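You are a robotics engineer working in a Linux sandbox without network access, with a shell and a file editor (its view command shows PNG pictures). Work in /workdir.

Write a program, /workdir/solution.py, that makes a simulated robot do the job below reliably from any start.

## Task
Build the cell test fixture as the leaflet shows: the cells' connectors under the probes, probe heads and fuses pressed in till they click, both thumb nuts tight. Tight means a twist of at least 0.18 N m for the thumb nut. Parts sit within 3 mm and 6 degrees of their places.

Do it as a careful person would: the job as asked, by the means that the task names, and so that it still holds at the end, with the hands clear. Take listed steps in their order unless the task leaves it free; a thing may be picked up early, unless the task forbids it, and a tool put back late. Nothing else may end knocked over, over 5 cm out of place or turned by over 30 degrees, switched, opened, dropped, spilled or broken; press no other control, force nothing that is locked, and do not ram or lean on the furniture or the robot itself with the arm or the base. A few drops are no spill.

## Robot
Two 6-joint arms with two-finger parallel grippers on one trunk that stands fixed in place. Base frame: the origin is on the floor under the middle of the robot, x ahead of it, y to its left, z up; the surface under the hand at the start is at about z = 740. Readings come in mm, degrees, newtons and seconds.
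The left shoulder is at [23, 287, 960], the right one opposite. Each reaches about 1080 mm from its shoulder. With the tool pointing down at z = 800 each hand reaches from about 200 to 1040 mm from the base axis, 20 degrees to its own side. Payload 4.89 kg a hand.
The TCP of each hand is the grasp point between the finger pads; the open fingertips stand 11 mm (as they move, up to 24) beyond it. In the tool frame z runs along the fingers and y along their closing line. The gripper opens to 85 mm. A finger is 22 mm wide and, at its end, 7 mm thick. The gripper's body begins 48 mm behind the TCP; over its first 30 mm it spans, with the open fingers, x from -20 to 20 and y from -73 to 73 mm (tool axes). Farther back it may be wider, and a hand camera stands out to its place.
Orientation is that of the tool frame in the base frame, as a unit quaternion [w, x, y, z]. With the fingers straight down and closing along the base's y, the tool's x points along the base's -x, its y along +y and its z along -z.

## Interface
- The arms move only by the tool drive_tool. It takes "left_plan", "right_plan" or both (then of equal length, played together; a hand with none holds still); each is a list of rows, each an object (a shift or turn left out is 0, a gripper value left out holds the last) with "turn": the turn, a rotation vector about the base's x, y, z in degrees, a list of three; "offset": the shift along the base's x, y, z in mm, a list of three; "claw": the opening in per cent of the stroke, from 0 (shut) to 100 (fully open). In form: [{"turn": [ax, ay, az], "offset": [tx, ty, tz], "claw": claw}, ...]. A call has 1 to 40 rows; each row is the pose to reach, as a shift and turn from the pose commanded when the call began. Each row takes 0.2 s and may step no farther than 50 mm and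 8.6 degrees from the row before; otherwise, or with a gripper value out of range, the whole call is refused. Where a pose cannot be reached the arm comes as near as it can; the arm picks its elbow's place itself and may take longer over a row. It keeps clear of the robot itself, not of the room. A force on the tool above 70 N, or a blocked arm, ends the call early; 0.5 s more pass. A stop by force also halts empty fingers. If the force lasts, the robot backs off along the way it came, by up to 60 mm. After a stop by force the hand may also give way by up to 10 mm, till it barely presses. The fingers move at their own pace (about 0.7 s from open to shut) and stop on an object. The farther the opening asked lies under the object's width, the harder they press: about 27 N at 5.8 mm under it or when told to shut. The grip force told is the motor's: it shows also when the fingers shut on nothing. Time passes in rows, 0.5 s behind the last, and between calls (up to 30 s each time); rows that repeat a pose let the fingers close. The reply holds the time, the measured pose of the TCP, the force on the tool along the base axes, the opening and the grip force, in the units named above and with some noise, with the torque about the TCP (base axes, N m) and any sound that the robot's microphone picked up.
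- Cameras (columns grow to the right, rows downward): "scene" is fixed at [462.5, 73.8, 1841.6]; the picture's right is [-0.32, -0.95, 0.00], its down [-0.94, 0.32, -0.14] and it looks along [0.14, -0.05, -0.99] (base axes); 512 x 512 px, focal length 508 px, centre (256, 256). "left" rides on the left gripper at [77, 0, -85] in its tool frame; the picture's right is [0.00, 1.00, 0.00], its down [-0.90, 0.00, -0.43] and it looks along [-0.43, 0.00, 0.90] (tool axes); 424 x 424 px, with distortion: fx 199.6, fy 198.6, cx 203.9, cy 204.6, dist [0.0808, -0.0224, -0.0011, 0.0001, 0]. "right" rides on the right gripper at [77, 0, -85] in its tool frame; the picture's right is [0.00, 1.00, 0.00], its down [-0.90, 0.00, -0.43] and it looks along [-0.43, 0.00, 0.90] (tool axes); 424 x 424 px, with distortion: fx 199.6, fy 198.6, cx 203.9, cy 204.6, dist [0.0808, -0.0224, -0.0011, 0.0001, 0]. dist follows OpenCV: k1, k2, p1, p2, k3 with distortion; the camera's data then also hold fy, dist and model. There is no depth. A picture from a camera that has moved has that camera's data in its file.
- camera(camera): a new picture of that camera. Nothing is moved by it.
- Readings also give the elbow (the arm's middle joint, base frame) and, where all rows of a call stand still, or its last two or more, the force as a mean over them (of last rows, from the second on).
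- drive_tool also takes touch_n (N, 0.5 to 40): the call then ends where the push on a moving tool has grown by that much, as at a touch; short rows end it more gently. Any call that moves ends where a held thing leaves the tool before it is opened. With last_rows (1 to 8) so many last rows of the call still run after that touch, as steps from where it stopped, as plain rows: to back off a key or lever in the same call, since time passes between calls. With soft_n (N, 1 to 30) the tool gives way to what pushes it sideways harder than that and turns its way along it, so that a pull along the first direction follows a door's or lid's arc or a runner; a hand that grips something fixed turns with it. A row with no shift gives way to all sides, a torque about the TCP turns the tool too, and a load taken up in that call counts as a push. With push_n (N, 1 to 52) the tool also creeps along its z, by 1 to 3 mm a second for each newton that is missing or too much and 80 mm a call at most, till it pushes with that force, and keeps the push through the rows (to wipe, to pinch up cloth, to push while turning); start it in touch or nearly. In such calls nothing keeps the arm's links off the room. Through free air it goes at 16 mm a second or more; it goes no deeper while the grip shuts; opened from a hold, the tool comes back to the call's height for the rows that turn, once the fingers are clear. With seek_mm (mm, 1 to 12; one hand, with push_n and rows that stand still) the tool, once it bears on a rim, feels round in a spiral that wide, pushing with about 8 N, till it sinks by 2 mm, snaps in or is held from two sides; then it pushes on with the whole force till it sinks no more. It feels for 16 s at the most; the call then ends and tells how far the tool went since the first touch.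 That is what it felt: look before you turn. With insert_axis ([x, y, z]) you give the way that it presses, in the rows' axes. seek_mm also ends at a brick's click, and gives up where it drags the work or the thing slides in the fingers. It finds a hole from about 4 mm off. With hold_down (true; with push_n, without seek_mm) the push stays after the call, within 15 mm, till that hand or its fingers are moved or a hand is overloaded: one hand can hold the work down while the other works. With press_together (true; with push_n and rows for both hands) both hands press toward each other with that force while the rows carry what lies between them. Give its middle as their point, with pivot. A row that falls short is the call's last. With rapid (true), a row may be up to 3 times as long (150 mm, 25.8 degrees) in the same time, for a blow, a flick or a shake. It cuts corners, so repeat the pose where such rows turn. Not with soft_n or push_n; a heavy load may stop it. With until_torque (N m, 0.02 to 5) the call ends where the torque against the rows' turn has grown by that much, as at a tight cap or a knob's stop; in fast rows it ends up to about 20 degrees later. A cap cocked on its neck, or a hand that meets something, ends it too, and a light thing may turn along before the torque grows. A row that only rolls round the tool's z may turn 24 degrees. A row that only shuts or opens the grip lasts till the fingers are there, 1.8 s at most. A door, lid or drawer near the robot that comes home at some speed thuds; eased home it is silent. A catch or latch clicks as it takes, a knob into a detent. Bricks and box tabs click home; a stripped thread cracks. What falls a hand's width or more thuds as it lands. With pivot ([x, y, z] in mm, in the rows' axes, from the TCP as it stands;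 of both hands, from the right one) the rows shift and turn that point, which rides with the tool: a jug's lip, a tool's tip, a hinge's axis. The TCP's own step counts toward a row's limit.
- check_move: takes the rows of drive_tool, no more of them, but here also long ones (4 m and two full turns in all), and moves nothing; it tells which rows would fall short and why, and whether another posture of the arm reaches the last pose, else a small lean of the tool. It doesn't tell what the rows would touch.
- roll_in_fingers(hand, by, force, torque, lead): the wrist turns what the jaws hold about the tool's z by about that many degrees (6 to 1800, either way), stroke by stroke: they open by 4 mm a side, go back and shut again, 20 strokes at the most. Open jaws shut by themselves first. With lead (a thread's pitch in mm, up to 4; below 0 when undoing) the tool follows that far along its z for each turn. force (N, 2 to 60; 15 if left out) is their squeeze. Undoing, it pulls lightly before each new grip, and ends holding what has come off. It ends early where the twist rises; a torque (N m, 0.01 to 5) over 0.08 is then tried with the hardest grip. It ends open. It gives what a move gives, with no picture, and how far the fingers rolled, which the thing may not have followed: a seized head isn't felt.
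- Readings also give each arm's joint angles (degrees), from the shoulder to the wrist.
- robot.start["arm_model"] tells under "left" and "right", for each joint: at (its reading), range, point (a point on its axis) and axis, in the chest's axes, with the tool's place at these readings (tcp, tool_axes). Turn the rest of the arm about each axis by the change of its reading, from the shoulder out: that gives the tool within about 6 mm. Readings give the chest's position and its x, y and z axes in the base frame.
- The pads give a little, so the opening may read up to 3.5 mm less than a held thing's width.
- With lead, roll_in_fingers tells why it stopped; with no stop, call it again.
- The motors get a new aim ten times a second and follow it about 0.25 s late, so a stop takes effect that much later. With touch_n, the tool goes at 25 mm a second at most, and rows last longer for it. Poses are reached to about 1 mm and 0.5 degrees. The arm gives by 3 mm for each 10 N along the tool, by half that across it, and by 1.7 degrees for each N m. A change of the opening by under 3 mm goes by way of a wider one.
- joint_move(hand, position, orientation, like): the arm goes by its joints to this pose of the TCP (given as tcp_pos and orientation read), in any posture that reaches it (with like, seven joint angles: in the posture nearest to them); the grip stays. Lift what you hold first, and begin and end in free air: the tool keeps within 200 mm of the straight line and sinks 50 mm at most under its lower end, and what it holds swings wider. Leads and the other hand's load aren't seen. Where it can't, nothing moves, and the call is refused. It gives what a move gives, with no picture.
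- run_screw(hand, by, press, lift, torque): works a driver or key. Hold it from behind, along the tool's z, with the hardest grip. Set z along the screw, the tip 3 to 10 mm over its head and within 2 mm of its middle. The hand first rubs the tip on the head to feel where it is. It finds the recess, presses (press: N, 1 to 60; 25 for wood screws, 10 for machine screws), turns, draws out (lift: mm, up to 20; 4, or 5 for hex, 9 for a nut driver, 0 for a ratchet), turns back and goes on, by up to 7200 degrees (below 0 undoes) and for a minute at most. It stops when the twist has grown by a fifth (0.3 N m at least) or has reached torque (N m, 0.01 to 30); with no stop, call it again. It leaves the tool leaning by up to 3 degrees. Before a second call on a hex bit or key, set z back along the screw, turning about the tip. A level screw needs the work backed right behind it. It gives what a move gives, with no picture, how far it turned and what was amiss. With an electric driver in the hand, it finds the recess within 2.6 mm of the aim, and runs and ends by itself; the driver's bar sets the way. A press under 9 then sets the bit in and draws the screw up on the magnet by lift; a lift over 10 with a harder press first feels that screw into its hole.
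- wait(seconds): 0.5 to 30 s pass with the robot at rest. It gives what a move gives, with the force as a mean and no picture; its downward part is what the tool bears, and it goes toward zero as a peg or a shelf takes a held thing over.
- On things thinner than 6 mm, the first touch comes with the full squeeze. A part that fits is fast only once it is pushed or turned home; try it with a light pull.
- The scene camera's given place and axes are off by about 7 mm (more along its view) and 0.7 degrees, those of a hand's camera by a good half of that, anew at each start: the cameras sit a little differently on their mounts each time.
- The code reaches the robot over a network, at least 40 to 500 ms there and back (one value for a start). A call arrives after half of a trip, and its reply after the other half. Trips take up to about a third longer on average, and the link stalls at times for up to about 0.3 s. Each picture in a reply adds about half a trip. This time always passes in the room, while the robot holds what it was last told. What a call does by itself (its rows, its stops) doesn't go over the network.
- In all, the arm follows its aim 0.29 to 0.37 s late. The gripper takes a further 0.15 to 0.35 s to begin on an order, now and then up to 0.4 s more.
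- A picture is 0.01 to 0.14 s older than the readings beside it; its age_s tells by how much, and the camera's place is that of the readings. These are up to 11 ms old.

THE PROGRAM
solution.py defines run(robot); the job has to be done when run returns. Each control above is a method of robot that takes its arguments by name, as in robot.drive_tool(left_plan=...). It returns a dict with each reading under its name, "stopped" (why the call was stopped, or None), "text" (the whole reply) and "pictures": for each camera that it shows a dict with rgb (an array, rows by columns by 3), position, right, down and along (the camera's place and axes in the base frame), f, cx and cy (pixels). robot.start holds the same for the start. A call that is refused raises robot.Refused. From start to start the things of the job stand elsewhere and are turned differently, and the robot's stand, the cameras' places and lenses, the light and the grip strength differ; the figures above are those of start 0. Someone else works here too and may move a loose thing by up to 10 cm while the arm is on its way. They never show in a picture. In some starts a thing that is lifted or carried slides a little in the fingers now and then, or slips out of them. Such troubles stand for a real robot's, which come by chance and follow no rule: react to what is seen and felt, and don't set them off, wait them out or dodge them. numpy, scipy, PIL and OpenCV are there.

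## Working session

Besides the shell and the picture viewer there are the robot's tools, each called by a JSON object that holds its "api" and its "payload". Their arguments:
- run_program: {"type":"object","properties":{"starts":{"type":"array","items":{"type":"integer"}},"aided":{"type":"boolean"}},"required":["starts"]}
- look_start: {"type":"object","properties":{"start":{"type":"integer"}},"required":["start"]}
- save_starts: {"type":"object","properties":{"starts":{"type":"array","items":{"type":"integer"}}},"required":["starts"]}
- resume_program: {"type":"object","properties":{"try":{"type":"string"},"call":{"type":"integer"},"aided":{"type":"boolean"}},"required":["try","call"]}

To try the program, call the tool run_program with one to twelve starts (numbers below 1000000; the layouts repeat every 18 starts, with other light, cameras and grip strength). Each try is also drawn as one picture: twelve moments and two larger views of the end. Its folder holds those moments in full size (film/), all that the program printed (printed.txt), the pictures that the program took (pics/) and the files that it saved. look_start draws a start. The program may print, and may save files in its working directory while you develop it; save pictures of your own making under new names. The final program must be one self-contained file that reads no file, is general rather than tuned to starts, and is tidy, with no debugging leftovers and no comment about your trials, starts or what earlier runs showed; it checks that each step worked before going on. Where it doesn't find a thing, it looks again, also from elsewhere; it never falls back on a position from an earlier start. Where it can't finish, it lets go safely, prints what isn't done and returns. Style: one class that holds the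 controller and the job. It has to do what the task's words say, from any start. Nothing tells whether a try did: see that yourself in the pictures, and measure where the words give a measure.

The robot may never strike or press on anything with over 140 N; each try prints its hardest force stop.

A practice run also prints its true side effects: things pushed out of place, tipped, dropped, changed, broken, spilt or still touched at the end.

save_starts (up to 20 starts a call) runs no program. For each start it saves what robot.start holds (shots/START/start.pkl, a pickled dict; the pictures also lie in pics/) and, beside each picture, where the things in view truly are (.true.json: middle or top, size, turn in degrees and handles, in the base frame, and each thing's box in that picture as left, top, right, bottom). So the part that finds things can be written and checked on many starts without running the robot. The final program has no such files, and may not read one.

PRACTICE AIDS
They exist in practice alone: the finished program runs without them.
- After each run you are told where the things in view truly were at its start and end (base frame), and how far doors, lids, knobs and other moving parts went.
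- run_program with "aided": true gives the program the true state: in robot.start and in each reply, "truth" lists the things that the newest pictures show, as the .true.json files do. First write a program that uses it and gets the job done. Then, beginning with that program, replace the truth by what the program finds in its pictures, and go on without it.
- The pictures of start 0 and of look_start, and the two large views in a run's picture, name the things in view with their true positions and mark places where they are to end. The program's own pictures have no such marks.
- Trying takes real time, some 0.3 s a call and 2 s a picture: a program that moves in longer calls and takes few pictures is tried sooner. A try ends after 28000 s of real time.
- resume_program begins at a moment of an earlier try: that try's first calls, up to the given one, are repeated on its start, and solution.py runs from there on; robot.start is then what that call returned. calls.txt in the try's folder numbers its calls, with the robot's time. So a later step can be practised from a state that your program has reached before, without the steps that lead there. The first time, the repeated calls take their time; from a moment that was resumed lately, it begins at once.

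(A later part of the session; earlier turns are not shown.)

```bash
cd /workdir && head -c 29000 src/e_job.py
```

```text
# ---------------------------------------------------------------- the job

# Each step: the kind of part, its seat on the base, and how far above the seat it first meets it.
STEPS = [
    (LONG_NEST, shift(-45, 9.5, PLATE), 7), (SHORT_NEST, shift(22.6, 24.5, PLATE), 7),
    (LONG_CELL, shift(-45, 9.5, PLATE + NEST_FLOOR) @ turn(z=90), 5),
    (SHORT_CELL, shift(22.6, 24.5, PLATE + NEST_FLOOR) @ turn(z=90), 5),
    *((SLEEVE, shift(side * POST_X, POST_Y, PLATE), 54) for side in SIGNS),
    (BAR, shift(0, POST_Y, PLATE + 26), 28),
    *((HEAD, shift(side * WINDOW_X, POST_Y, PLATE + 14), 22) for side in SIGNS),
    *((BUSH, shift(side * POST_X, POST_Y, PLATE + 36), 18) for side in SIGNS),
    *((NUT, shift(side * POST_X, POST_Y, PLATE + 46), 8) for side in SIGNS),
    *((kind, shift(x, SOCKET_Y, SOCKET_TOP - 12), 12)
      for kind, x in zip((RED_FUSE, YELLOW_FUSE), SOCKET_XS)),
]
CELLS, PLUGS = (LONG_CELL, SHORT_CELL), (HEAD, RED_FUSE, YELLOW_FUSE)
FASTENED = (*PLUGS, NUT)
NUT_TORQUE, NUT_LEAD = 0.32, 1.25

BENCH_MIDDLE, BENCH_SPAN = (720.0, 0.0), 640
NEAR_VIEWS = [(560, 430, 0), (560, 130, 0)]
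FAR_VIEWS = [(820, 80, -90), (800, 400, 90), (740, 330, 0)]
RELAYS = [(560, 0), (450, 120), (450, -120), (700, 0)]
MEETING, MEETING_HEADING = (520, 0, 250), -52
GIVE = 0.47
STEEP, LEVEL = (0, 63), (68, 112)

# Where a part may be put: on which thing (None for the table or the other hand), its poses there,
# how far above them it first meets something, how the hand may lean, and what each pose costs.
Place = namedtuple("Place", "anchor poses entry leans costs", defaults=(0,))

# A way to take a part: the hand, how far it opens, the part's pose and the tool's pose in it.
Move = namedtuple("Move", "hand grip opening source grasp")


def placed(place, pose):
    return place.anchor.pose @ pose if place.anchor else pose


class Setback(Exception):
    """A step did not work out, but may be tried again."""


class FixtureBuilder:
    """Drives the two arms, keeps track of the things on the table and builds the fixture."""

    def __init__(self, robot):
        self.robot = robot
        self.reading = robot.start
        chest, model = np.array(robot.start["chest position"]), robot.start["arm_model"]
        self.shoulders = {hand: chest + model[hand]["point"][0] for hand in SIDES}
        self.aims = {hand: self.tool(hand) for hand in SIDES}
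        self.cameras = {hand: inverse(self.tool(hand)) @ given_pose(robot.start["pictures"][hand])
                        for hand in SIDES}
        self.mounts = {hand: np.zeros(6) for hand in SIDES}
        self.levels = dict.fromkeys(SIDES, 740.0)
        self.hand = "left"
        self.held = None
        self.sunk = 0.0
        self.latched = False
        self.mishaps = []
        self.views = []
        self.outline = None
        self.base, self.leaflet, self.holder, self.rest = (
            SimpleNamespace(kind=kind, pose=None, last=None)
            for kind in (BASE, LEAFLET, HOLDER, CELL_REST))
        self.parts = [SimpleNamespace(kind=kind, pose=None, last=None, seat=seat, entry=entry,
                                      fitted=False) for kind, seat, entry in STEPS]
        self.things = [self.base, self.leaflet, self.holder, self.rest, *self.parts]

    # ------------------------------------------------------------ readings and plain moves

    def tool(self, hand=None):
        hand = hand or self.hand
        pose = shift(*self.reading[f"{hand}_tcp_pos"])
        w, x, y, z = self.reading[f"{hand}_orientation"]
        pose[:3, :3] = Rotation.from_quat([x, y, z, w]).as_matrix()
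        return pose

    def opening(self):
        return self.reading[f"{self.hand}_width"]

    def level(self):
        return self.levels[self.hand]

    def on_table(self, point):
        return np.array([*point[:2], self.level()])

    def aim(self):
        """The best guess of the commanded pose.

        Every move lands with a little scatter, and a push leaves the command under the tool.
        """
        aim, tool = self.aims[self.hand], self.tool()
        near = length((aim - tool)[:3, 3]) < 4
        return shift(z=-self.sunk) @ (between(aim, tool, 0.5) if near else tool)

    def mishap(self, pose, text):
        """A setback that speaks against working at this tool pose again."""
        self.mishaps.append(pose)
        return Setback(text)

    def lose(self, part, point):
        """Notes that a part has to be looked for, near a point."""
        part.pose, part.last = None, point

    def drive(self, rows, **options):
        self.reading = self.robot.drive_tool(**{f"{self.hand}_plan": rows}, **options)
        for sound in re.findall(r"\b(?:snap|click|pop)\b", self.reading["text"]):
            self.latched = sound != "pop"
        if self.held and self.opening() < self.held.width - 6:
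            self.lose(self.held.part, carry(self.tool() @ self.held.pose, self.held.kind.middle))
            self.held, self.sunk, self.aims[self.hand] = None, 0.0, self.tool()
            raise Setback("it slipped out of the fingers")
        return self.reading["stopped"]

    def arm(self, pose, hand=None):
        hand = hand or self.hand
        return arm_at(self.shoulders[hand], SIDES[hand], pose)

    def sweep(self, start, goal):
        """The poses of a straight move that keeps the wrist within its range."""
        one, two = (coordinates(pose, self.arm(pose).heading) for pose in (start, goal))
        step = two - one
        count = int(max(length(step[:3]) / 40, (length(step[3:5]) + abs(step[5])) / 7.5)) + 1
        return [tool_pose(one + step * (index + 1) / count) for index in range(count)]

    def move(self, goal, **options):
        """Goes straight to a pose. Gives the reason if it was stopped."""
        start, self.sunk = self.aim(), 0.0
        poses = self.sweep(start, goal)
        for first in range(0, len(poses), 22):
            leg = poses[first:first + 22]
            stopped = self.drive([{"offset": (pose - start)[:3, 3].tolist(),
                                   "turn": turn_between(start, pose).tolist()}
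                                  for pose in leg + leg[-1:]], **options)
            start = self.aims[self.hand] = self.tool() if stopped else leg[-1]
            if stopped:
                return stopped
        return None

    def go(self, goal):
        stopped, tool = self.move(goal), self.tool()
        if stopped or length((tool - goal)[:3, 3]) > 15 or length(turn_between(tool, goal)) > 8:
            raise self.mishap(goal, f"a move fell short ({stopped})")

    def settle(self, goal, points, tolerance):
        """Repeats small moves till these points of the tool frame are where the goal has them."""
        for attempt in range(12):
            error = np.abs(carry(self.tool(), points) - carry(goal, points))
            limit = np.array(tolerance) * (1 + attempt / 8)
            if length(error[:, :2]).max() < limit[0] and error[:, 2].max() < limit[1]:
                return
            if self.move(shift(z=limit[1] * 0.5 * (-1) ** attempt) @ goal, touch_n=6):
                return

    def grip(self, opening):
        if abs(opening - self.opening()) > 3 or self.reading[f"{self.hand}_grasp_force"] > 5:
            self.drive([{"claw": float(np.clip(100 * opening / STROKE, 0, 100))}] * 2)

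    def push(self, force, rows, way=(0, 0, 0), **options):
        """Creeps down till the hand pushes with this force, and along a way. Gives how deep."""
        height = self.tool()[2, 3]
        self.drive([{"offset": (np.array(way) * (row + 1) / rows).tolist()} for row in range(rows)],
                   push_n=force, insert_axis=[0, 0, -1], **options)
        self.aims[self.hand] = self.tool()
        self.sunk = GIVE * max(0.0, self.reading[f"{self.hand}_force"][2])
        return height - self.tool()[2, 3]

    # ------------------------------------------------------------ moves among the things

    def obstacles(self, *but):
        but += (self.held.part,) if self.held else ()
        return np.concatenate([np.zeros((0, 3))] + [
            carry(thing.pose, thing.kind.body) for thing in self.things
            if thing.pose is not None and not any(thing is other for other in but)])

    def clearance(self, pose, opening, points, hand=None, loaded=True):
        """How near the hand, its wrist and what it holds come to these points or the table."""
        joints = self.arm(pose, hand).joints
        local = carry(inverse(pose), points)
        near = local[length(local) < 170]
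        high = points[points[:, 2] > joints[:, 2].min() - JOINT_RADIUS - 40]
        gaps = [distance(hand_shape(opening), near),
                distance(CAMERA_SHAPE, local[local[:, 2] < -20]),
                carry(pose, CAMERA_CORNERS)[:, 2].min() - self.level(),
                joints[:, 2].min() - self.level() - JOINT_RADIUS,
                *(length(high - joint).min(initial=np.inf) - JOINT_RADIUS for joint in joints)]
        if self.held and loaded:
            gaps.append(distance(self.held.kind.blocks, carry(inverse(self.held.pose), near)))
        return min(gaps)

    def reachable(self, pose):
        """The pose, drawn toward the shoulder as far as it is out of reach."""
        for _ in range(80):
            if self.arm(pose).spare > -6:
                break
            inward = (self.shoulders[self.hand] - pose[:3, 3])[:2]
            pose = shift(*5 * inward / length(inward)) @ pose
        return pose

    def above(self, pose, opening=0.0):
        """The lowest pose over this one at which the hand and its load are well clear."""
        opening, points = max(opening, self.opening()), self.obstacles()
        lowest = lowest_of_hand(pose, opening)
        if self.held:
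            lowest = min(lowest, carry(pose @ self.held.pose, self.held.kind.body)[:, 2].min())
        for rise in max(0.0, self.level() + 55 - lowest) + np.arange(0, 260, 8):
            raised = self.reachable(shift(z=rise) @ pose)
            if self.clearance(raised, opening, points) > 16:
                return raised
        raise self.mishap(pose, "there is no room for the hand")

    def rise(self):
        goal = self.above(self.tool())
        if length((goal - self.tool())[:3, 3]) > 5:
            self.go(goal)

    def travel(self, goal):
        """Goes to a pose in free air, over or round what stands between."""
        self.rise()
        start, points = self.tool(), self.obstacles()
        floor = max(start[2, 3], goal[2, 3])
        for back, rise in product((0, 100, 200), (0, 25, 50, 80, 130)):
            ends = [self.reachable(shift(-back, 0, floor + rise - pose[2, 3]) @ pose)
                    for pose in (start, goal)]
            corners = [start, *ends, goal]
            if back + rise == 0 and abs(start[2, 3] - goal[2, 3]) < 25:
                corners = [start, goal]
            poses = [pose for pair in zip(corners, corners[1:]) for pose in self.sweep(*pair)[:-1]]
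            if all(self.clearance(pose, self.opening(), points) > 12 for pose in poses):
                for corner, following in zip(corners[1:], corners[2:]):
                    if all(length((corner - end)[:3, 3]) > 8 for end in (self.tool(), following)):
                        self.go(corner)
                self.go(goal)
                return
        raise self.mishap(goal, "there is no free way for the hand")

    def park(self):
        self.travel(shift(430, 480 * SIDES[self.hand], self.level() + 280) @ DOWN)

    def use(self, hand):
        if hand != self.hand:
            self.park()
            self.hand = hand

    def hands(self):
        """The hands that are free to work, the one in use first."""
        return [self.hand] if self.held else [self.hand, OTHER[self.hand]]

    # ------------------------------------------------------------ looking

    def look(self):
        """A picture of the hand's camera, placed by the tool's reading so that the two agree."""
        picture = self.robot.camera(camera=self.hand)["pictures"][self.hand]
        blockers = [(hand_shape(self.opening()), self.tool())]
        if self.held:
            blockers.append((self.held.kind.blocks, self.tool() @ self.held.pose))
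        return make_view(picture, self.tool() @ self.cameras[self.hand], self.mounts[self.hand],
                         blockers)

    def look_round(self, place, stations):
        """Pictures of a place from several sides; each station is a spin and a height."""
        self.rise()
        if not self.held:
            self.grip(STROKE)
        heading, views = self.arm(shift(*place) @ DOWN).heading, []
        for spin, height in stations:
            pose = shift(*place[:2], self.level() + height) @ turn(z=heading + spin) @ DOWN
            self.travel(self.above(pose))
            views.append(self.look())
        return views

    def scan(self, spots):
        """Takes pictures of the table from above with both hands."""
        for hand in self.hands():
            self.use(hand)
            for x, y, yaw in spots:
                side = SIDES[hand]
                pose = shift(x, y * side, self.level() + 220) @ turn(z=yaw * side) @ DOWN
                if self.clearance(pose, STROKE, self.obstacles()) > 30:
                    self.travel(self.reachable(pose))
                    self.grip(STROKE)
                    self.views.append(self.look())
            spots = spots[::-1]

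    def blockers(self, thing):
        """The shapes that may hide a thing, or be taken for it."""
        but = [thing, self.held.part] if self.held else [thing]
        return shapes_of(self.things, *but)

    def masks(self, thing, height):
        """Those parts of the blockers that rise above the level on which a thing rests."""
        floor = height + 2 if height > self.level() + 2 else -np.inf
        return [([block for block in blocks if carry(pose, hull(block))[:, 2].max() > floor], pose)
                for blocks, pose in self.blockers(thing)]

    def spot(self, thing):
        """Looks for an upright thing all over the table in the pictures of the scans."""
        middle, span = self.on_table(BENCH_MIDDLE), BENCH_SPAN
        if thing.kind in CELLS and self.rest.pose is not None:
            along = CELL_REST_X if thing.kind is LONG_CELL else -CELL_REST_X
            middle, span = carry(self.rest.pose, [along, 0, CELL_REST_TOP]), 25
        score, pose = search(thing.kind, np.eye(4), self.views, self.masks(thing, middle[2]),
                             middle, span, self.outline)
        thing.pose = pose if score > FOUND else None

    def survey(self):
        """Finds the things on the table and calibrates both hands."""
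        self.views = []
        self.park()
        self.hand = OTHER[self.hand]
        for spots in (NEAR_VIEWS, FAR_VIEWS):
            self.scan(spots)
            self.outline = table_outline(self.views, self.on_table(BENCH_MIDDLE), BENCH_SPAN + 60)
            self.leaflet.pose = None
            self.spot(self.base)
            self.spot(self.leaflet)
        if self.base.pose is None:
            self.seek(self.base)
        large = [part for part in self.parts if is_large(part.kind)]
        for thing in (self.holder, self.rest, *large):
            self.spot(thing)
        for hand in self.hands():
            self.use(hand)
            self.calibrate()
        for kind in (*PLUGS, SLEEVE, NUT, BUSH):
            for part in self.parts:
                if part.kind is kind:
                    self.spot(part)
        return True

    def free_spot(self, near, room, *but):
        """The place closest to near that has bare table all round it."""
        middle = self.on_table(near)
        spots, maps = ground(self.views, ["table"], [], middle, 350, 5)
        free = np.uint8(maps["table"] > 0.8)
        for x, y, _ in (self.obstacles(*but) - spots[0, 0]) / 5:
            cv2.circle(free, (round(x), round(y)), 1, 0, -1)
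        gaps = 5 * cv2.distanceTransform(np.pad(free, 1), cv2.DIST_L2, 5)[1:-1, 1:-1]
        cost = length(spots - middle) + 20 * np.maximum(room - gaps, 0)
        return spots[np.unravel_index(cost.argmin(), cost.shape)]

    def calibrate(self):
        """Feels the table's height, and measures how the hand's camera sits on its mount."""
        shoulder = self.shoulders[self.hand]
        place = min((thing.pose[:3, 3] for thing in (self.base, self.holder)
                     if thing.pose is not None), key=lambda point: length(point - shoulder))
        spot = self.free_spot(place + 0.1 * (shoulder - place), 60)
        self.grip(0)
        self.travel(shift(*spot) @ shift(z=130) @ DOWN)
        self.go(shift(z=-75) @ self.tool())
        self.push(4, 28)
        if self.push(4, 5) > 0.5 and self.push(4, 20) > 20:
            raise Setback("the table is not where it should be")
        self.levels[self.hand] = self.tool()[2, 3] - fingertip(0)
        self.go(shift(z=110) @ self.tool())
        views = self.look_round(place, ((-135, 130), (-45, 170), (45, 130), (135, 170)))
        near = [thing for thing in (self.base, self.holder, *self.parts) if thing.pose is not None
                and not thing.kind.by_outline and length(thing.pose[:3, 3] - place) < 220]
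        for thing in near:
            thing.pose[2, 3] = self.level()
        fit_mount(near, views)
        self.views += views

    def measure(self, thing, pose, view):
        """Fits a thing's edges in a view, starting from a pose and from round it."""
        spins_unseen = not thing.kind.symmetry and abs(pose[2, 2]) > 0.99
        spread = [4, 4, 0.7, 0, 0, 0 if spins_unseen else 8]
        yaws = (0, 180) if thing.kind in CELLS and pose[2, 2] > 0.9 else (0,)
        return best_of(fit(thing.kind, shift(x, y) @ pose @ turn(z=yaw), [view],
                           self.blockers(thing), spread)
                       for yaw in yaws for x, y in product((0, -3.5, 3.5), repeat=2))

    def sight(self, thing, view):
        """Measures a thing anew, round where it was. Gives by how much it has shifted and turned."""
        kind, before = thing.kind, thing.pose
        stance = rested(kind, before)
        middle = (before - stance)[:3, 3]
        best = self.measure(thing, before, view)
        for span, enough in ((20, CLEAR), (130, FAIR)):
            if best.support < enough:
                score, pose = search(kind, stance, [view], self.masks(thing, middle[2]), middle,
                                     span, self.outline)
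                match = self.measure(thing, pose, view)
                if score > FOUND and match.support > best.support + 0.05:
                    best = match
        change = apart(kind, before, best.pose)
        if best.support < (FAINT if all(change < (3, 6)) else FAIR + 0.05):
            return None
        self.update(thing, nearest(kind, best.pose, before))
        return change

    def update(self, thing, pose):
        if thing is self.base:
            for part in self.parts:
                if part.fitted:
                    part.pose = pose @ inverse(thing.pose) @ part.pose
        thing.pose = pose

    def locate(self, thing, point, spin=0):
        """Looks for a thing near a point from three sides, however it lies. Tells if it is there."""
        kind, place = thing.kind, self.on_table(point)
        height = max(100, 1.5 * kind.radius) + abs(spin)
        pose = shift(*place) @ shift(z=height) @ DOWN
        self.use(max(self.hands(), key=lambda hand: min(self.arm(pose, hand).spare, 0)))
        views = self.look_round(place, [(side + spin, height) for side in (-120, 0, 120)])
        known = self.blockers(thing)
        guesses = [search(kind, np.eye(4), views, known, place, 170, self.outline)[1]]
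        if kind.grips:
            guesses.append(self.base.pose @ thing.seat)
        pose = recognise(kind, views, known, place, 170, guesses)
        if pose is not None:
            self.update(thing, pose)
        return pose is not None

    def seek(self, thing):
        """Looks for a thing where it was last, and then all over the table."""
        if thing.last is not None and any(self.locate(thing, thing.last, spin) for spin in (0, 40)):
            return
        self.views, tried = [], []
        self.scan(NEAR_VIEWS + FAR_VIEWS)
        for _ in range(3):
            found = [search(thing.kind, rested(thing.kind, stance), self.views,
                            self.blockers(thing) + tried, self.on_table(BENCH_MIDDLE), BENCH_SPAN,
                            self.outline) for stance in thing.kind.stances]
            point = self.on_table(max(found, key=lambda option: option[0])[1][:3, 3])
            if self.locate(thing, point):
                return
            tried.append(([disc(0, 0, 200, 0, 1)], shift(*point)))
        raise Setback("it is not to be found")

    # ------------------------------------------------------------ choosing a grasp and a place

    def strain(self, hand, pose, rise, leans, slack=0):
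        """What a tool pose costs the arm; infinite where it cannot take it and rise from it."""
        tilt = tilt_of(-pose[:3, 2])
        outward = leans is LEVEL and pose[1, 2] * SIDES[hand] > 0
        if outward or not leans[0] <= tilt <= leans[1] + slack or abs(pose[2, 1]) > 0.75:
            return np.inf
        arm = self.arm(pose, hand)
        spare = min(arm.spare, self.arm(shift(z=rise) @ pose, hand).spare + 6)
        spin = abs(coordinates(pose, arm.heading)[5] - arm.heading)
        if spare < -slack or spin > 168 + slack - 0.4 * tilt or tilt > 25 and distance(
                CAMERA_SHAPE[:1], carry(inverse(pose), arm.joints[1:])) < JOINT_RADIUS + 10 - slack:
            return np.inf
        mishaps = sum(length((pose - other)[:3, 3]) < 150 and length(turn_between(pose, other)) < 15
                      for other in self.mishaps)
        lean = min(tilt, abs(90 - tilt)) if leans is LEVEL else tilt
        return lean + (spin / 60) ** 2 + max(0, 30 - spare) / 4 + 40 * mishaps

    def crowding(self, hand, pose, opening, points, slack):
        """What the things round a tool pose cost; infinite where one or the table is in the way."""
        gap = np.inf
        if lowest_of_hand(pose, opening) < self.level() - 1 - slack:
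            return gap
        for way in (shift(z=3) @ pose, shift(z=25) @ pose, pose @ shift(z=-25)):
            gap = min(gap, self.clearance(way, opening, points, hand, loaded=False) + slack)
            if gap < 2:
                return np.inf
        return 60 / gap

    def easiest(self, hand, poses, opening, points, rise, leans, costs=0, slack=0):
        """The cost and the index of the tool pose that is best to work at."""
        strains = np.array([self.strain(hand, pose, rise, leans, slack) for pose in poses]) + costs
        best = np.inf, 0
        for index in np.argsort(strains):
            if strains[index] + 2 >= best[0]:
                break
            crowding = self.crowding(hand, poses[index], opening, points, slack)
            best = min(best, (strains[index] + crowding, index))
        return best

    def target(self, place, hand, grasp, width, points, slack=0):
        """The cost and the index of the easiest pose of a place for a part in this grasp."""
        return self.easiest(hand, [placed(place, pose) @ grasp for pose in place.poses], width + 8,
                            points, place.entry + 10, place.leans, place.costs, slack)

    def best_move(self, part, pose, place):
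        """The cost of the easiest way to bring a part from a pose to a place, and that way."""
        kind, points, options = part.kind, self.obstacles(part), []
        sources = alike(kind, pose)
        stances = [levelled(kind, source) for source in sources]
        flips = (0, 180) if kind.symmetry == 360 or place.poses[0][2, 2] < 0.9 else (0,)
        for grip, flip, angle in product(kind.grips, flips, range(-180, 180, 10)):
            axis = (turn(z=grip.direction + flip - 90) @ turn(y=angle))[:3, 2]
            here = min(tilt_of(source[:3, :3] @ axis) for source in sources)
            there = tilt_of(place.poses[0][:3, :3] @ axis)
            if here <= STEEP[1] and place.leans[0] <= there <= place.leans[1]:
                least = grip.cost + here + (0 if place.leans is LEVEL else there)
                options.append((least + np.min(place.costs), grip, flip, angle))
        best = np.inf, None
        for least, grip, flip, angle in sorted(options):
            if least + 4 >= best[0]:
                break
            grasps = [grasp_on(kind, grip, flip, angle, [stance, place.poses[0]])
                      for stance in stances]
            tools = [source @ grasp for source, grasp in zip(sources, grasps)]
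            for hand, (margin, extra) in product(SIDES, ((14, 0), (7, 15))):
                cost, opening = grip.cost + extra + 2 * (hand != self.hand), grip.width + margin
                if least + extra >= best[0]:
                    continue
                here, index = self.easiest(hand, tools, opening, points, 50, STEEP)
                if cost + here < best[0] and fits_hand(kind, grip, grasps[index]):
                    cost += here + self.target(place, hand, grasps[index], grip.width, points)[0]
                    if cost < best[0]:
                        best = cost, Move(hand, grip, opening, sources[index], grasps[index])
        return best

    def relays(self, part, stance):
        """The places where a part can rest in this stance, to be taken anew."""
        kind = part.kind
        if kind in PLUGS and stance[2, 2] > 0.9 and self.holder.pose is not None:
            pockets = [shift(x, 0, HOLDER.height - part.entry)
                       for x in (HEAD_POCKETS if kind is HEAD else FUSE_POCKETS)]
            for pocket in sorted(pockets, key=lambda pose: abs((self.holder.pose @ pose)[1, 3])):
                yield Place(self.holder, alike(kind, pocket), part.entry, STEEP)
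            return
        for near in RELAYS:
            spot = shift(*self.free_spot(near, kind.radius + 50, part))
            yield Place(None, [spot @ turn(z=yaw) @ rested(kind, stance)
                               for yaw in range(0, 360, 30)], 0, STEEP)

    def advances(self, part, stance):
        """The places that bring a part in this stance nearer to being fitted, its seat first."""
        kind = part.kind
        yield Place(self.base, alike(kind, part.seat), part.entry, (0, 5 if kind is NUT else 25))
        if abs(stance[2, 2]) < 0.5:
            yield from self.relays(part, np.eye(4))
        elif stance[2, 2] < 0 and not kind.reversible:
            lying = kind.stances[1:-1]
            yield from chain(*zip(*(self.relays(part, other) for other in lying)))
            if not lying:
                middle = shift(*MEETING) @ shift(z=self.level())
                yield Place(None, [middle @ turn(z=MEETING_HEADING + side) @ ON_END @ turn(z=yaw)
                                   for side in (0, 180) for yaw in range(0, 360, 90)], 0, LEVEL)

    def next_cost(self, part, pose):
        """What it costs to bring a part on from this pose."""
        costs = (self.best_move(part, pose, place)[0]
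                 for place in islice(self.advances(part, levelled(part.kind, pose)), 3))
        return next((cost for cost in costs if cost < np.inf), np.inf)

    def places(self, part, stance):
        """Where a part in this stance may go next: its seat, or best a place to get on from."""
        yield next(self.advances(part, stance))
        relays = []
        for place in chain(islice(self.advances(part, stance), 1, None), self.relays(part, stance)):
            relays.append(place)
            poses = [placed(place, pose) for pose in place.poses]
            if not part.kind.symmetry and abs(poses[0][2, 2]) > 0.9:
                poses = poses[:1]
            yield place if place.leans is LEVEL else place._replace(
                costs=np.array([self.next_cost(part, pose) for pose in poses]))
        yield from relays

    def plan(self, part):
        """The move that brings a part to the best place that it can get to, if there is one."""
        moves = (self.best_move(part, part.pose, place)[1]
                 for place in self.places(part, levelled(part.kind, part.pose)))
        return next((move for move in moves if move), None)

    def choose_place(self):
        """The best place for the part in the hand and its pose there, if there is one.

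        A real grasp is never quite the planned one, so the limits are a little wider here.
        """
        held, points = self.held, self.obstacles()
        for place in islice(self.places(held.part, held.stance), held.tries >= 3, None):
            cost, index = self.target(place, self.hand, inverse(held.pose), held.width, points, 2)
            if cost < np.inf:
                return place, place.poses[index]
        return None, None

    # ------------------------------------------------------------ taking a part

    def confirm(self, part, limits):
        """Measures a part anew, an
```

```bash
cd /workdir && tail -c +28900 src/e_job.py; cat build.py; cat tmp/debug.py; cat tmp/sum.sh; cat tmp/ed.py
```

```text
------------- taking a part

    def confirm(self, part, limits):
        """Measures a part anew, and makes sure that it is still about where it was."""
        change = self.sight(part, self.look())
        if change is None:
            self.lose(part, part.pose[:3, 3])
            raise Setback("it is not where it was")
        if any(change > limits):
            raise Setback("it is not quite where it was")

    def take(self, part, move):
        self.use(move.hand)
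        part.pose = move.source
        self.travel(self.above(part.pose @ move.grasp, move.opening))
        self.grip(move.opening)
        self.confirm(part, (10, 15))
        self.go(part.pose @ move.grasp @ shift(z=-standoff(part.kind, move.grip, move.grasp)))
        self.confirm(part, (2.5, 6))
        self.close_on(part, move)

    def close_on(self, part, move):
        """Brings the open fingers round a part and shuts them."""
        kind, start, goal = part.kind, self.tool(), part.pose @ move.grasp
        self.move(goal @ shift(z=-1), touch_n=6)
        self.settle(goal, np.array([[0, 0, 20]]), (1.2, 0.8))
        if (inverse(goal) @ self.tool())[2, 3] > -3:
            self.grip(0)
        if not -4.5 < self.opening() - move.grip.width < 2.5:
            self.lose(part, part.pose[:3, 3])
            self.grip(move.opening)
            self.go(start)
            raise self.mishap(goal, "the fingers did not close on it")
        tool, pose = self.tool(), inverse(move.grasp)
        pose[[0, 2], 3] = (inverse(tool) @ part.pose)[[0, 2], 3]
        match = fit(kind, tool @ pose, [self.look()], self.blockers(part),
                    [1, 0.5, 0.3, 0, 0.3, 0.3], axes=tool)
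        self.held = SimpleNamespace(
            part=part, kind=kind, pose=inverse(tool) @ match.pose if match.support > FAIR else pose,
            grip=move.grip, width=self.opening(), stance=levelled(kind, part.pose), tries=0)

    def check_hold(self, view):
        """Makes sure that the held part has neither sunk nor swung between the fingers."""
        held, tool = self.held, self.tool()
        kind, before = held.kind, tool @ held.pose
        views = [SimpleNamespace(**{**vars(view), "blockers": view.blockers[:1]})]
        lean = np.degrees(np.arctan2(-tool[2, 0], -tool[2, 2]))
        plumb = tool @ shift(z=fingertip(held.width) - 6) @ turn(y=lean)
        swings = (0, 5, -5, 12, -12, 22, -22) if is_large(kind) else (0,)
        still = fit(kind, before, views, [], [0.1, 0.1, 0.1, 0, 0, 0], (2, 1.5))
        best = best_of(fit(kind, plumb @ shift(z=sink) @ turn(y=swing) @ inverse(plumb) @ before,
                           views, [], [0.2, 0.3, 2, 0, 2 * is_large(kind), 0.3], axes=plumb)
                       for swing, sink in product(swings, (0, 4, 8)))
        moved = length(carry(best.pose, kind.body) - carry(before, kind.body)).max()
        if moved > 2 and best.support > max(FAIR, still.support + 0.15):
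            held.pose = inverse(tool) @ best.pose
            raise Setback("it has slid in the fingers")

    def hand_over(self, pose):
        """Passes the held part, at this pose, to the other hand, which takes it by its top."""
        held, part, giver = self.held, self.held.part, self.hand
        held.tries += 1
        self.travel(pose @ inverse(held.pose))
        self.check_hold(self.look())
        tips = carry(turn(z=90 - held.grip.direction) @ inverse(held.pose),
                     [0, 0, fingertip(held.width)])
        grip = held.grip._replace(along=tips[0] + (-28 if tips[0] > -12 else 28), low=-2)
        part.pose, self.held, self.hand = self.tool() @ held.pose, None, OTHER[giver]
        grasp = min((grasp_on(part.kind, grip, flip, 0, [np.eye(4)]) for flip in (0, 180)),
                    key=lambda grasp: self.strain(self.hand, part.pose @ grasp, 0, LEVEL))
        try:
            self.travel(part.pose @ grasp @ shift(z=-110))
            self.grip(grip.width + 14)
            self.go(part.pose @ grasp @ shift(z=-35))
            self.close_on(part, Move(self.hand, grip, grip.width + 14, part.pose, grasp))
            self.held.stance, self.held.tries = np.eye(4), 3
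        finally:
            keeper, held = (self.hand, self.held) if self.held else (giver, held)
            self.hand, self.held = OTHER[keeper], None
            self.grip(held.width + 14)
            self.go(self.tool() @ shift(z=-90))
            self.park()
            self.hand, self.held = keeper, held

    def best_drag(self, part):
        """The cost of the best way to slide a part clear, and its hand, tool pose and shift."""
        kind, points = part.kind, self.obstacles(part)
        body, middle = carry(part.pose, kind.body), carry(part.pose, kind.middle)
        spot = shift(*middle[:2], body[length((body - middle)[:, :2]) < 12, 2].max() + 6)
        walls = points[points[:, 2] > body[:, 2].min() + 2]
        options = [(np.inf, None, None, None)]
        for span, azimuth in product((35, 70), range(0, 360, 30)):
            way = carry(turn(z=azimuth), [span, 0, 0])
            gaps = [distance(kind.blocks, carry(inverse(shift(*share * way) @ part.pose), walls))
                    for share in np.linspace(0, 1, 8)]
            if min(gaps) < min(gaps[0], 3) - 1.5:
                continue
            for hand in SIDES:
                heading = self.arm(spot @ DOWN, hand).heading
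                poses = [spot @ turn(z=heading) @ turn(y=-lean) @ turn(z=spin) @ DOWN
                         @ shift(z=-fingertip(0)) for lean in (0, 15, 30) for spin in (0, 90, -90)]
                ends = [self.easiest(hand, [shift(*way) @ pose], 0, points, 50, STEEP)[0]
                        for pose in poses]
                cost, index = self.easiest(hand, poses, 0, points, 50, STEEP, ends)
                spare = self.arm(shift(*way) @ spot @ DOWN, hand).spare
                cost += span / 10 - 2 * min(gaps[-1], 25) - min(spare, 30) / 2
                options.append((cost, hand, poses[index], way))
        return min(options, key=lambda option: option[0])

    def drag(self, part):
        """Slides a part that no hand can take toward the open table, with shut fingers on it."""
        cost, hand, pose, way = self.best_drag(part)
        if cost < np.inf:
            self.use(hand)
            self.travel(self.above(pose, STROKE / 2))
            self.confirm(part, (5, 10))
            self.grip(0)
            self.go(shift(z=6) @ pose)
            self.push(5, 12)
            self.push(6, 20, way)
            self.go(shift(z=25) @ self.tool())
            part.pose = shift(*way) @ part.pose
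        self.lose(part, part.pose[:3, 3])
        raise Setback("no hand could take it where it lay")

    # ------------------------------------------------------------ putting a part

    def align(self, place, pose):
        """Brings the held part just over a place. Gives the tool's pose for the part to sit there."""
        held = self.held

        def goal():
            return placed(place, pose) @ inverse(held.pose)

        def check(limit):
            view = self.look()
            self.check_hold(view)
            change = self.sight(place.anchor, view) if place.anchor else [0]
            if change is None:
                self.locate(place.anchor, place.anchor.pose[:3, 3])
            if change is None or change[0] > limit:
                raise Setback(f"the {place.anchor.kind.name} is not where it was")

        self.travel(self.above(goal()))
        check(10)
        self.go(shift(z=place.entry + 9) @ goal())
        check(2.5)
        self.settle(shift(z=place.entry + 4) @ goal(), carry(held.pose, held.kind.body),
                    (0.55 if place.anchor else 2.0, 2.0))
        return goal()

    def lower(self, goal, entry, play):
        """Lowers the held part till the tool is within play of its goal, feeling for the way in."""
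        self.push(5, min(40, int(entry / 1.4) + 9))
        for options in ({}, {"seek_mm": 2}, {}, {"seek_mm": 4}, {}) if entry else ():
            if (self.tool() - goal)[2, 3] > play:
                self.push(9, 8, **options)
        if entry and (self.tool() - goal)[2, 3] > max(play + 2, entry / 3):
            raise self.mishap(goal, "it does not go in")

    def press_home(self):
        for force in (10, 16, 24, 34):
            self.push(force, 8)
            if self.latched:
                break

    def tighten(self, goal):
        self.held.part.pose, self.held = goal @ self.held.pose, None
        for _ in range(6):
            self.reading = self.robot.roll_in_fingers(
                hand=self.hand, by=1800, torque=NUT_TORQUE, lead=NUT_LEAD)
            self.aims[self.hand], self.sunk = self.tool(), 0.0
            if "torque asked for" in self.reading["text"]:
                return True
        return False

    def release(self, held, goal):
        held.part.pose, self.held = goal @ held.pose, None
        self.grip(held.width + 8)
        self.go(self.tool() @ shift(z=-standoff(held.kind, held.grip, inverse(held.pose)) - 6))

    def set_down(self):
        """Lowers the held part onto bare table just as it is held, and lets it go."""
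        held = self.held
        middle = carry(self.tool() @ held.pose, held.kind.middle)
        spot = self.free_spot(middle, held.kind.radius + 50)
        self.travel(self.above(shift(*spot - middle) @ self.tool()))
        for _ in range(3):
            if self.push(4, 30) < 20:
                break
        self.release(held, self.tool())
        self.lose(held.part, spot)

    def height_in_seat(self, part):
        """How far a part that is on its post or in its socket stands over its seat, else None."""
        seat = self.base.pose @ part.seat
        offset = carry(part.pose, part.kind.middle) - carry(seat, part.kind.middle)
        in_line = length(offset[:2]) < 3 and apart(part.kind, seat, part.pose)[1] < 10
        return offset[2] if in_line and 7 < part.entry > offset[2] else None

    def put(self):
        """Puts the held part on its seat, or in a place from which it can be taken anew."""
        held = self.held
        height = None if held.tries else self.height_in_seat(held.part)
        if height is not None:
            self.fasten(shift(z=-height) @ self.tool())
            return
        place, pose = self.choose_place()
        if place is None or held.tries >= 6:
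            self.set_down()
        elif place.leans is LEVEL:
            self.hand_over(pose)
        elif place.anchor is self.base:
            self.fasten(self.align(place, pose))
        else:
            held.tries += held.tries >= 3
            goal = self.align(place, pose)
            self.lower(goal, place.entry, 2)
            self.release(held, goal)

    def fasten(self, goal):
        """Lowers the held part into its seat, makes it fast there and lets it go."""
        held, part, kind = self.held, self.held.part, self.held.kind
        held.tries, self.latched = held.tries + 1, False
        self.lower(goal, part.entry, 7 if kind in FASTENED else 2)
        down = abs((self.tool() - goal)[2, 3]) < min(2.2, 0.3 * part.entry)
        tight = kind is NUT and self.tighten(goal)
        if kind in PLUGS:
            self.press_home()
        self.release(held, goal)
        if kind in FASTENED:
            part.fitted = tight if kind is NUT else self.latched
        else:
            part.fitted = down and not self.looks_wrong(part)
        if not part.fitted:
            self.lose(part, part.pose[:3, 3])
            raise Setback("it may not sit right")

    def looks_wrong(self, part):
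        match = self.measure(part, part.pose, self.look())
        if match.support < FAINT:
            return is_large(part.kind)
        return match.support > FAIR and any(apart(part.kind, part.pose, match.pose) > (2.5, 5))

    # ------------------------------------------------------------ the whole job

    def advance(self, part):
        """Brings a part one move nearer to being fitted. Tells if it is fitted."""
        if not self.held:
            if part.pose is None:
                self.seek(part)
            error = apart(part.kind, self.base.pose @ part.seat, part.pose)
            if part.kind not in FASTENED and all(error < (2.5, 5)):
                part.fitted = True
                return True
            move = self.plan(part)
            if move is None:
                self.drag(part)
            self.take(part, move)
        self.put()
        return part.fitted

    def withdraw(self):
        """Puts down what the hand holds, and takes the hand out of the way."""
        if self.held:
            self.held.tries = 3
            self.put()
        self.park()
        return not self.held

    def persist(self, name, times, step, *arguments):
        """Repeats a step till it tells that it is done, and tells whether it did."""
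        self.mishaps = []
        for _ in range(times):
            try:
                if step(*arguments):
                    return True
            except (Setback, self.robot.Refused) as setback:
                print(f"{name}: {setback}")
        return False

    def build(self):
        if self.persist("survey", 3, self.survey):
            for part in self.parts:
                if not self.persist(part.kind.name, 20, self.advance, part):
                    break
        self.persist("withdrawing", 4, self.withdraw)
        missing = [part.kind.name for part in self.parts if not part.fitted]
        print(f"Not fitted: {', '.join(missing)}." if missing else "The fixture is built.")


def run(robot):
    FixtureBuilder(robot).build()
import sys,glob
src='\n\n'.join(open(f).read() for f in sorted(glob.glob('/workdir/src/*.py')))
if 'debug' in sys.argv[1:]: src+='\n\n'+open('/workdir/tmp/debug.py').read()
for a in sys.argv[1:]:
    if ':' in a: r,n=a.split(':'); src+=f'\n_RESUME = ({r!r}, {int(n)})\n'
    if a.endswith('.py'): src+='\n'+open('/workdir/tmp/'+a).read()
open('/workdir/solution.py','w').write(src)
import pickle as _pk, traceback as _tb, time as _tm
_print = print
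_LOG = open('log.txt', 'w'); _FITS = []
NAMES={'base':'fixture base','long nest':'long cell nest','short nest':'short cell nest','long cell':'long reference cell','short cell':'short reference cell','sleeve':'spacer sleeve','bar':'probe bar','bush':'clamp bush','red fuse':'red fuse plug','yellow fuse':'yellow fuse plug'}
def _log(*a): _print(*a, file=_LOG, flush=True)
def _r(v, n=1): return ','.join(f'{x:.{n}f}' for x in np.ravel(v))
def _p(p): return 'None' if p is None else f'({_r(p[:3,3])} y{yaw_of(p):.1f} t{tilt_of(p[:3,2]):.1f})'
class _Proxy:
    def __init__(s, r): s.r = r; s.start = r.start; s.Refused = r.Refused; s.n = 0; s.truth = []; s.b = None; s.keys = set(r.start)
    def __getattr__(s, name):
        f = getattr(s.r, name)
        def call(**k):
            o = f(**k); s.n += 1; h = s.b.hand
            if name == 'camera':
                s.truth = o.get('truth', []); return o
            opts = {a: b for a, b in k.items() if 'plan' not in a and a not in('insert_axis','hand')}
            rows = k.get(h + '_plan', [{}])
            extra = [l for l in o['text'].split('\n') if not l.startswith(('clock', 'left_', 'right_', 'chest', 'left joints', 'right joints'))]
            _log(f"  #{s.n} {h[0]} {name[:4]} n{len(rows)}", 'claw%.0f' % rows[-1]['claw'] if 'claw' in rows[-1] else _r(rows[-1].get('offset', [])), opts or '', '->', _r(o[h + '_tcp_pos']), 'F', _r(o[h + '_force']), 'T', _r(o[h + '_wrist_torque'], 2), 'w', o[h + '_width'], o[h + '_grasp_force'], ' | '.join(extra))
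            return o
        return call
def _true(kind, pose):
    c = [t for t in _R.truth if t['name'] == NAMES.get(kind.name, kind.name)]
    if not c or pose is None: return ''
    mid = carry(pose, [0, 0, kind.height / 2]); t = min(c, key=lambda t: length(np.array(t['centre']) - mid))
    return f"err {_r(mid - t['centre'])} yaw {wrapped((yaw_of(pose) - t['yaw']) * 360 / kind.symmetry) * kind.symmetry / 360 if kind.symmetry else 0:.1f} tilt {t['tilt']}"
def _plain(blockers): return [([tuple(b) for b in B], P) for B, P in blockers]
_fit0, _search0, _view0, _rec0 = fit, search, make_view, recognise
_QUIET = [0]
def make_view(*a):
    v = _view0(*a); v.n = _R.n; v.hand = _R.b.hand; v.truth = _R.truth; return v
def recognise(*a):
    _QUIET[0] = 1; t = _tm.process_time(); o = _rec0(*a); _QUIET[0] = 0
    _log(f'    recognise {_tm.process_time() - t:.0f}s', '' if o is None else f'sup {_fit0(a[0], o, a[1], a[2], [0] * 6, (1.5,)).support:.2f}'); return o
_LAST = []
def _note(tag, kind, pose, views, blockers, spread, m):
    tool = _R.b.tool(); d = (m.pose - pose)[:3, 3]
    _log(f"    {tag} {kind.name} v{views[0].n} {_p(m.pose)} sup {m.support:.2f} d {_r(d @ tool[:3, :3])} rot {_r(turn_between(pose, m.pose) @ tool[:3, :3])}", _true(kind, m.pose))
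    _FITS.append(dict(tag=tag, kind=kind.name, start=pose, out=m.pose, sup=m.support, held=tag != 'fit', tool=tool, spread=spread, truth=_R.truth, blockers=_plain(blockers), views=[dict(n=v.n, hand=v.hand, given=v.given, mount=v.mount.copy(), blockers=_plain(v.blockers)) for v in views]))
def fit(kind, pose, views, blockers, spread, *a, **k):
    m = _fit0(kind, pose, views, blockers, spread, *a, **k)
    if spread[0] in (1, 0.1): _note('GRIP' if spread[0] == 1 else 'HOLD', kind, pose, views, blockers, spread, m)
    return m
_me0 = FixtureBuilder.measure
def _me(s, thing, pose, view):
    m = _me0(s, thing, pose, view); _note('fit', thing.kind, pose, [view], s.blockers(thing), None, m); return m
FixtureBuilder.measure = _me
def search(kind, stance, views, blockers, middle, span, *a, **k):
    sc, pose = _search0(kind, stance, views, blockers, middle, span, *a, **k)
    _log(f"    search {kind.name} span {span} {sc:.2f} {_p(pose)}"); return sc, pose
def _wrap(name, before=None, after=None):
    f = getattr(FixtureBuilder, name)
    def g(s, *a, **k):
        if before:
            t = before(s, *a)
            if t: _log(t)
        s._t = _tm.process_time(); s._h = s.held and s.held.pose; o = f(s, *a, **k)
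        if after:
            t = after(s, o, *a)
            if t: _log(t)
        return o
    setattr(FixtureBuilder, name, g)
_RESUME = None
_STATES, _VIEWS, _CASES = {}, {}, []
def _pack(v): return dict(vars(v), tones=None, mount=v.mount.copy(), blockers=_plain(v.blockers))
def _things(s): return [{k: v for k, v in vars(t).items() if k != 'kind'} for t in s.things]
def _save(s, p):
    s._cur = [t is p for t in s.things].index(True)
    if s.held: return None
    for v in s.views:
        if v.n not in _VIEWS: _VIEWS[v.n] = _pack(v)
    _STATES[_R.n] = dict(n=_R.n, aims=dict(s.aims), cameras=s.cameras, mounts=s.mounts, levels=s.levels, hand=s.hand, outline=s.outline, shoulders=s.shoulders, things=_things(s), views=[v.n for v in s.views])
    return f'== {p.kind.name} at #{_R.n} t={s.reading["clock"]} cpu {_tm.process_time():.0f}'
def _load(s):
    states, views = _pk.load(open(f'/workdir/runs/{_RESUME[0]}/states.pkl', 'rb')); st = states[_RESUME[1]]; _R.n = st['n']
    for k in ('aims', 'cameras', 'mounts', 'levels', 'hand', 'outline', 'shoulders'): setattr(s, k, st[k])
    for t, d in zip(s.things, st['things']): vars(t).update(d)
    s.views = [SimpleNamespace(**dict(views[n], tones=tones_of(views[n]['rgb']), blockers=[([Block(*b) for b in B], P) for B, P in views[n]['blockers']])) for n in st['views']]
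    FixtureBuilder.survey = lambda s: True
    adv = FixtureBuilder.advance; FixtureBuilder.advance = lambda s, p: p.fitted or adv(s, p)
_wrap('advance', _save)
_wrap('plan', None, lambda s, m, p: f'  PLAN {m.hand} {tuple(round(g, 1) for g in m.grip[:5])} open {m.opening - m.grip.width:.0f} lean {tilt_of(-m.grasp[:3,2]):.0f}/{tilt_of(-(m.source @ m.grasp)[:3,2]):.0f} from {_p(m.source)} {_tm.process_time() - s._t:.0f}s' if m else '  PLAN none')
_wrap('choose_place', None, lambda s, o: f'  PLACE {o[0].anchor.kind.name if o[0].anchor else "table"} {_p(o[1])} {_tm.process_time() - s._t:.0f}s' if o[0] else '  PLACE none')
_wrap('locate', None, lambda s, o, t, *a: f'  LOCATE {o} {_p(t.pose)} {_true(t.kind, t.pose)}')
_wrap('calibrate', None, lambda s, o: f'  CAL {s.hand} level {s.level():.2f} mount {_r(s.mounts[s.hand], 2)}')
_wrap('release', lambda s, h, g: f'  LEFT {(s.tool() - g)[2, 3]:.1f}')
_ch0 = FixtureBuilder.check_hold
def _ch(s, view):
    h = s.held.pose
    try: _ch0(s, view)
    except Setback: _log(f'  SLID {_r((s.held.pose - h)[:3, 3])} {_r(turn_between(h, s.held.pose))}', _true(s.held.kind, s.tool() @ s.held.pose)); raise
FixtureBuilder.check_hold = _ch
_wrap('hand_over', lambda s, p: '  HANDOVER'); _wrap('set_down', lambda s: '  SETDOWN'); _wrap('drag', lambda s, p: '  DRAG')
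_lr0 = FixtureBuilder.look_round
def _lr(s, place, stations):
    views = _lr0(s, place, stations)
    _CASES.append(dict(n=_R.n, place=place, part=getattr(s, '_cur', None), level=s.level(), outline=s.outline, truth=[v.truth for v in views], things=_things(s), views=[_pack(v) for v in views]))
    return views
FixtureBuilder.look_round = _lr
_run0 = run
def run(robot):
    global _R
    _R = _Proxy(robot); init = FixtureBuilder.__init__
    def keep(s, r):
        _R.b = s
        if _RESUME and 'arm_model' not in r.start: r.start = dict(r.start, pictures=_pk.load(open('/workdir/shots/0/start.pkl', 'rb'))['pictures'], arm_model={h: {'point': [[0, 0, 0]]} for h in SIDES})
        init(s, r)
        if _RESUME: _load(s)
    FixtureBuilder.__init__ = keep
    t = _tm.process_time()
    def say(text):
        _log('!!', text)
        if text[0].isupper(): _print(text)
    globals()['print'] = say
    try: _run0(_R)
    except Exception: _log(_tb.format_exc()); _print(_tb.format_exc()[-150:])
    if 'truth' in robot.start or _RESUME: _pk.dump(robot.camera(camera='scene').get('truth', []), open('end.pkl', 'wb'))
    _log(f'END calls {_R.n} cpu {_tm.process_time() - t:.0f}')
    _pk.dump(_FITS, open('fits.pkl', 'wb')); _pk.dump((_STATES, _VIEWS), open('states.pkl', 'wb')); _pk.dump(_CASES, open('cases.pkl', 'wb'))
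#!/bin/bash
# one-glance summary of runs
cd /workdir; python3 tmp/judge.py "$1" 2>/dev/null
for d in runs/$1; do echo "-- $d $(grep END $d/log.txt) seeks $(grep -c seek_mm $d/log.txt) LEFT $(grep LEFT $d/log.txt | awk '{printf "%s ",$2}')"; grep -nE '^!!|SLID|LOCATE|HANDOVER|DRAG|SETDOWN|Error|pop|crack' $d/log.txt | grep -v 'is built' | cut -c1-${2:-130}; done
import re
class Ed:
    def __init__(s,f): s.f='/workdir/'+f; s.s=open(s.f).read()
    def sub(s,old,new,n=1):
        assert s.s.count(old)==n,(old,s.s.count(old)); s.s=s.s.replace(old,new); s.save(); return s
    def method(s,name,new):
        a=s.s.index(f'    def {name}('); m=re.search(r'\n\n    (def |# ---)|\n\n\ndef ',s.s[a:]); new=new.strip('\n')
        s.s=s.s[:a]+new+s.s[a+m.start()+(0 if new else 2):]; s.save(); return s
    def function(s,name,new):
        a=s.s.index(f'\ndef {name}(')+1; m=re.search(r'\n\n\n\S|\n\Z',s.s[a:]); new=new.strip('\n')
        s.s=s.s[:a]+new+s.s[a+m.start()+(0 if new else 3):]; s.save(); return s
    def save(s): open(s.f,'w').write(s.s)
```

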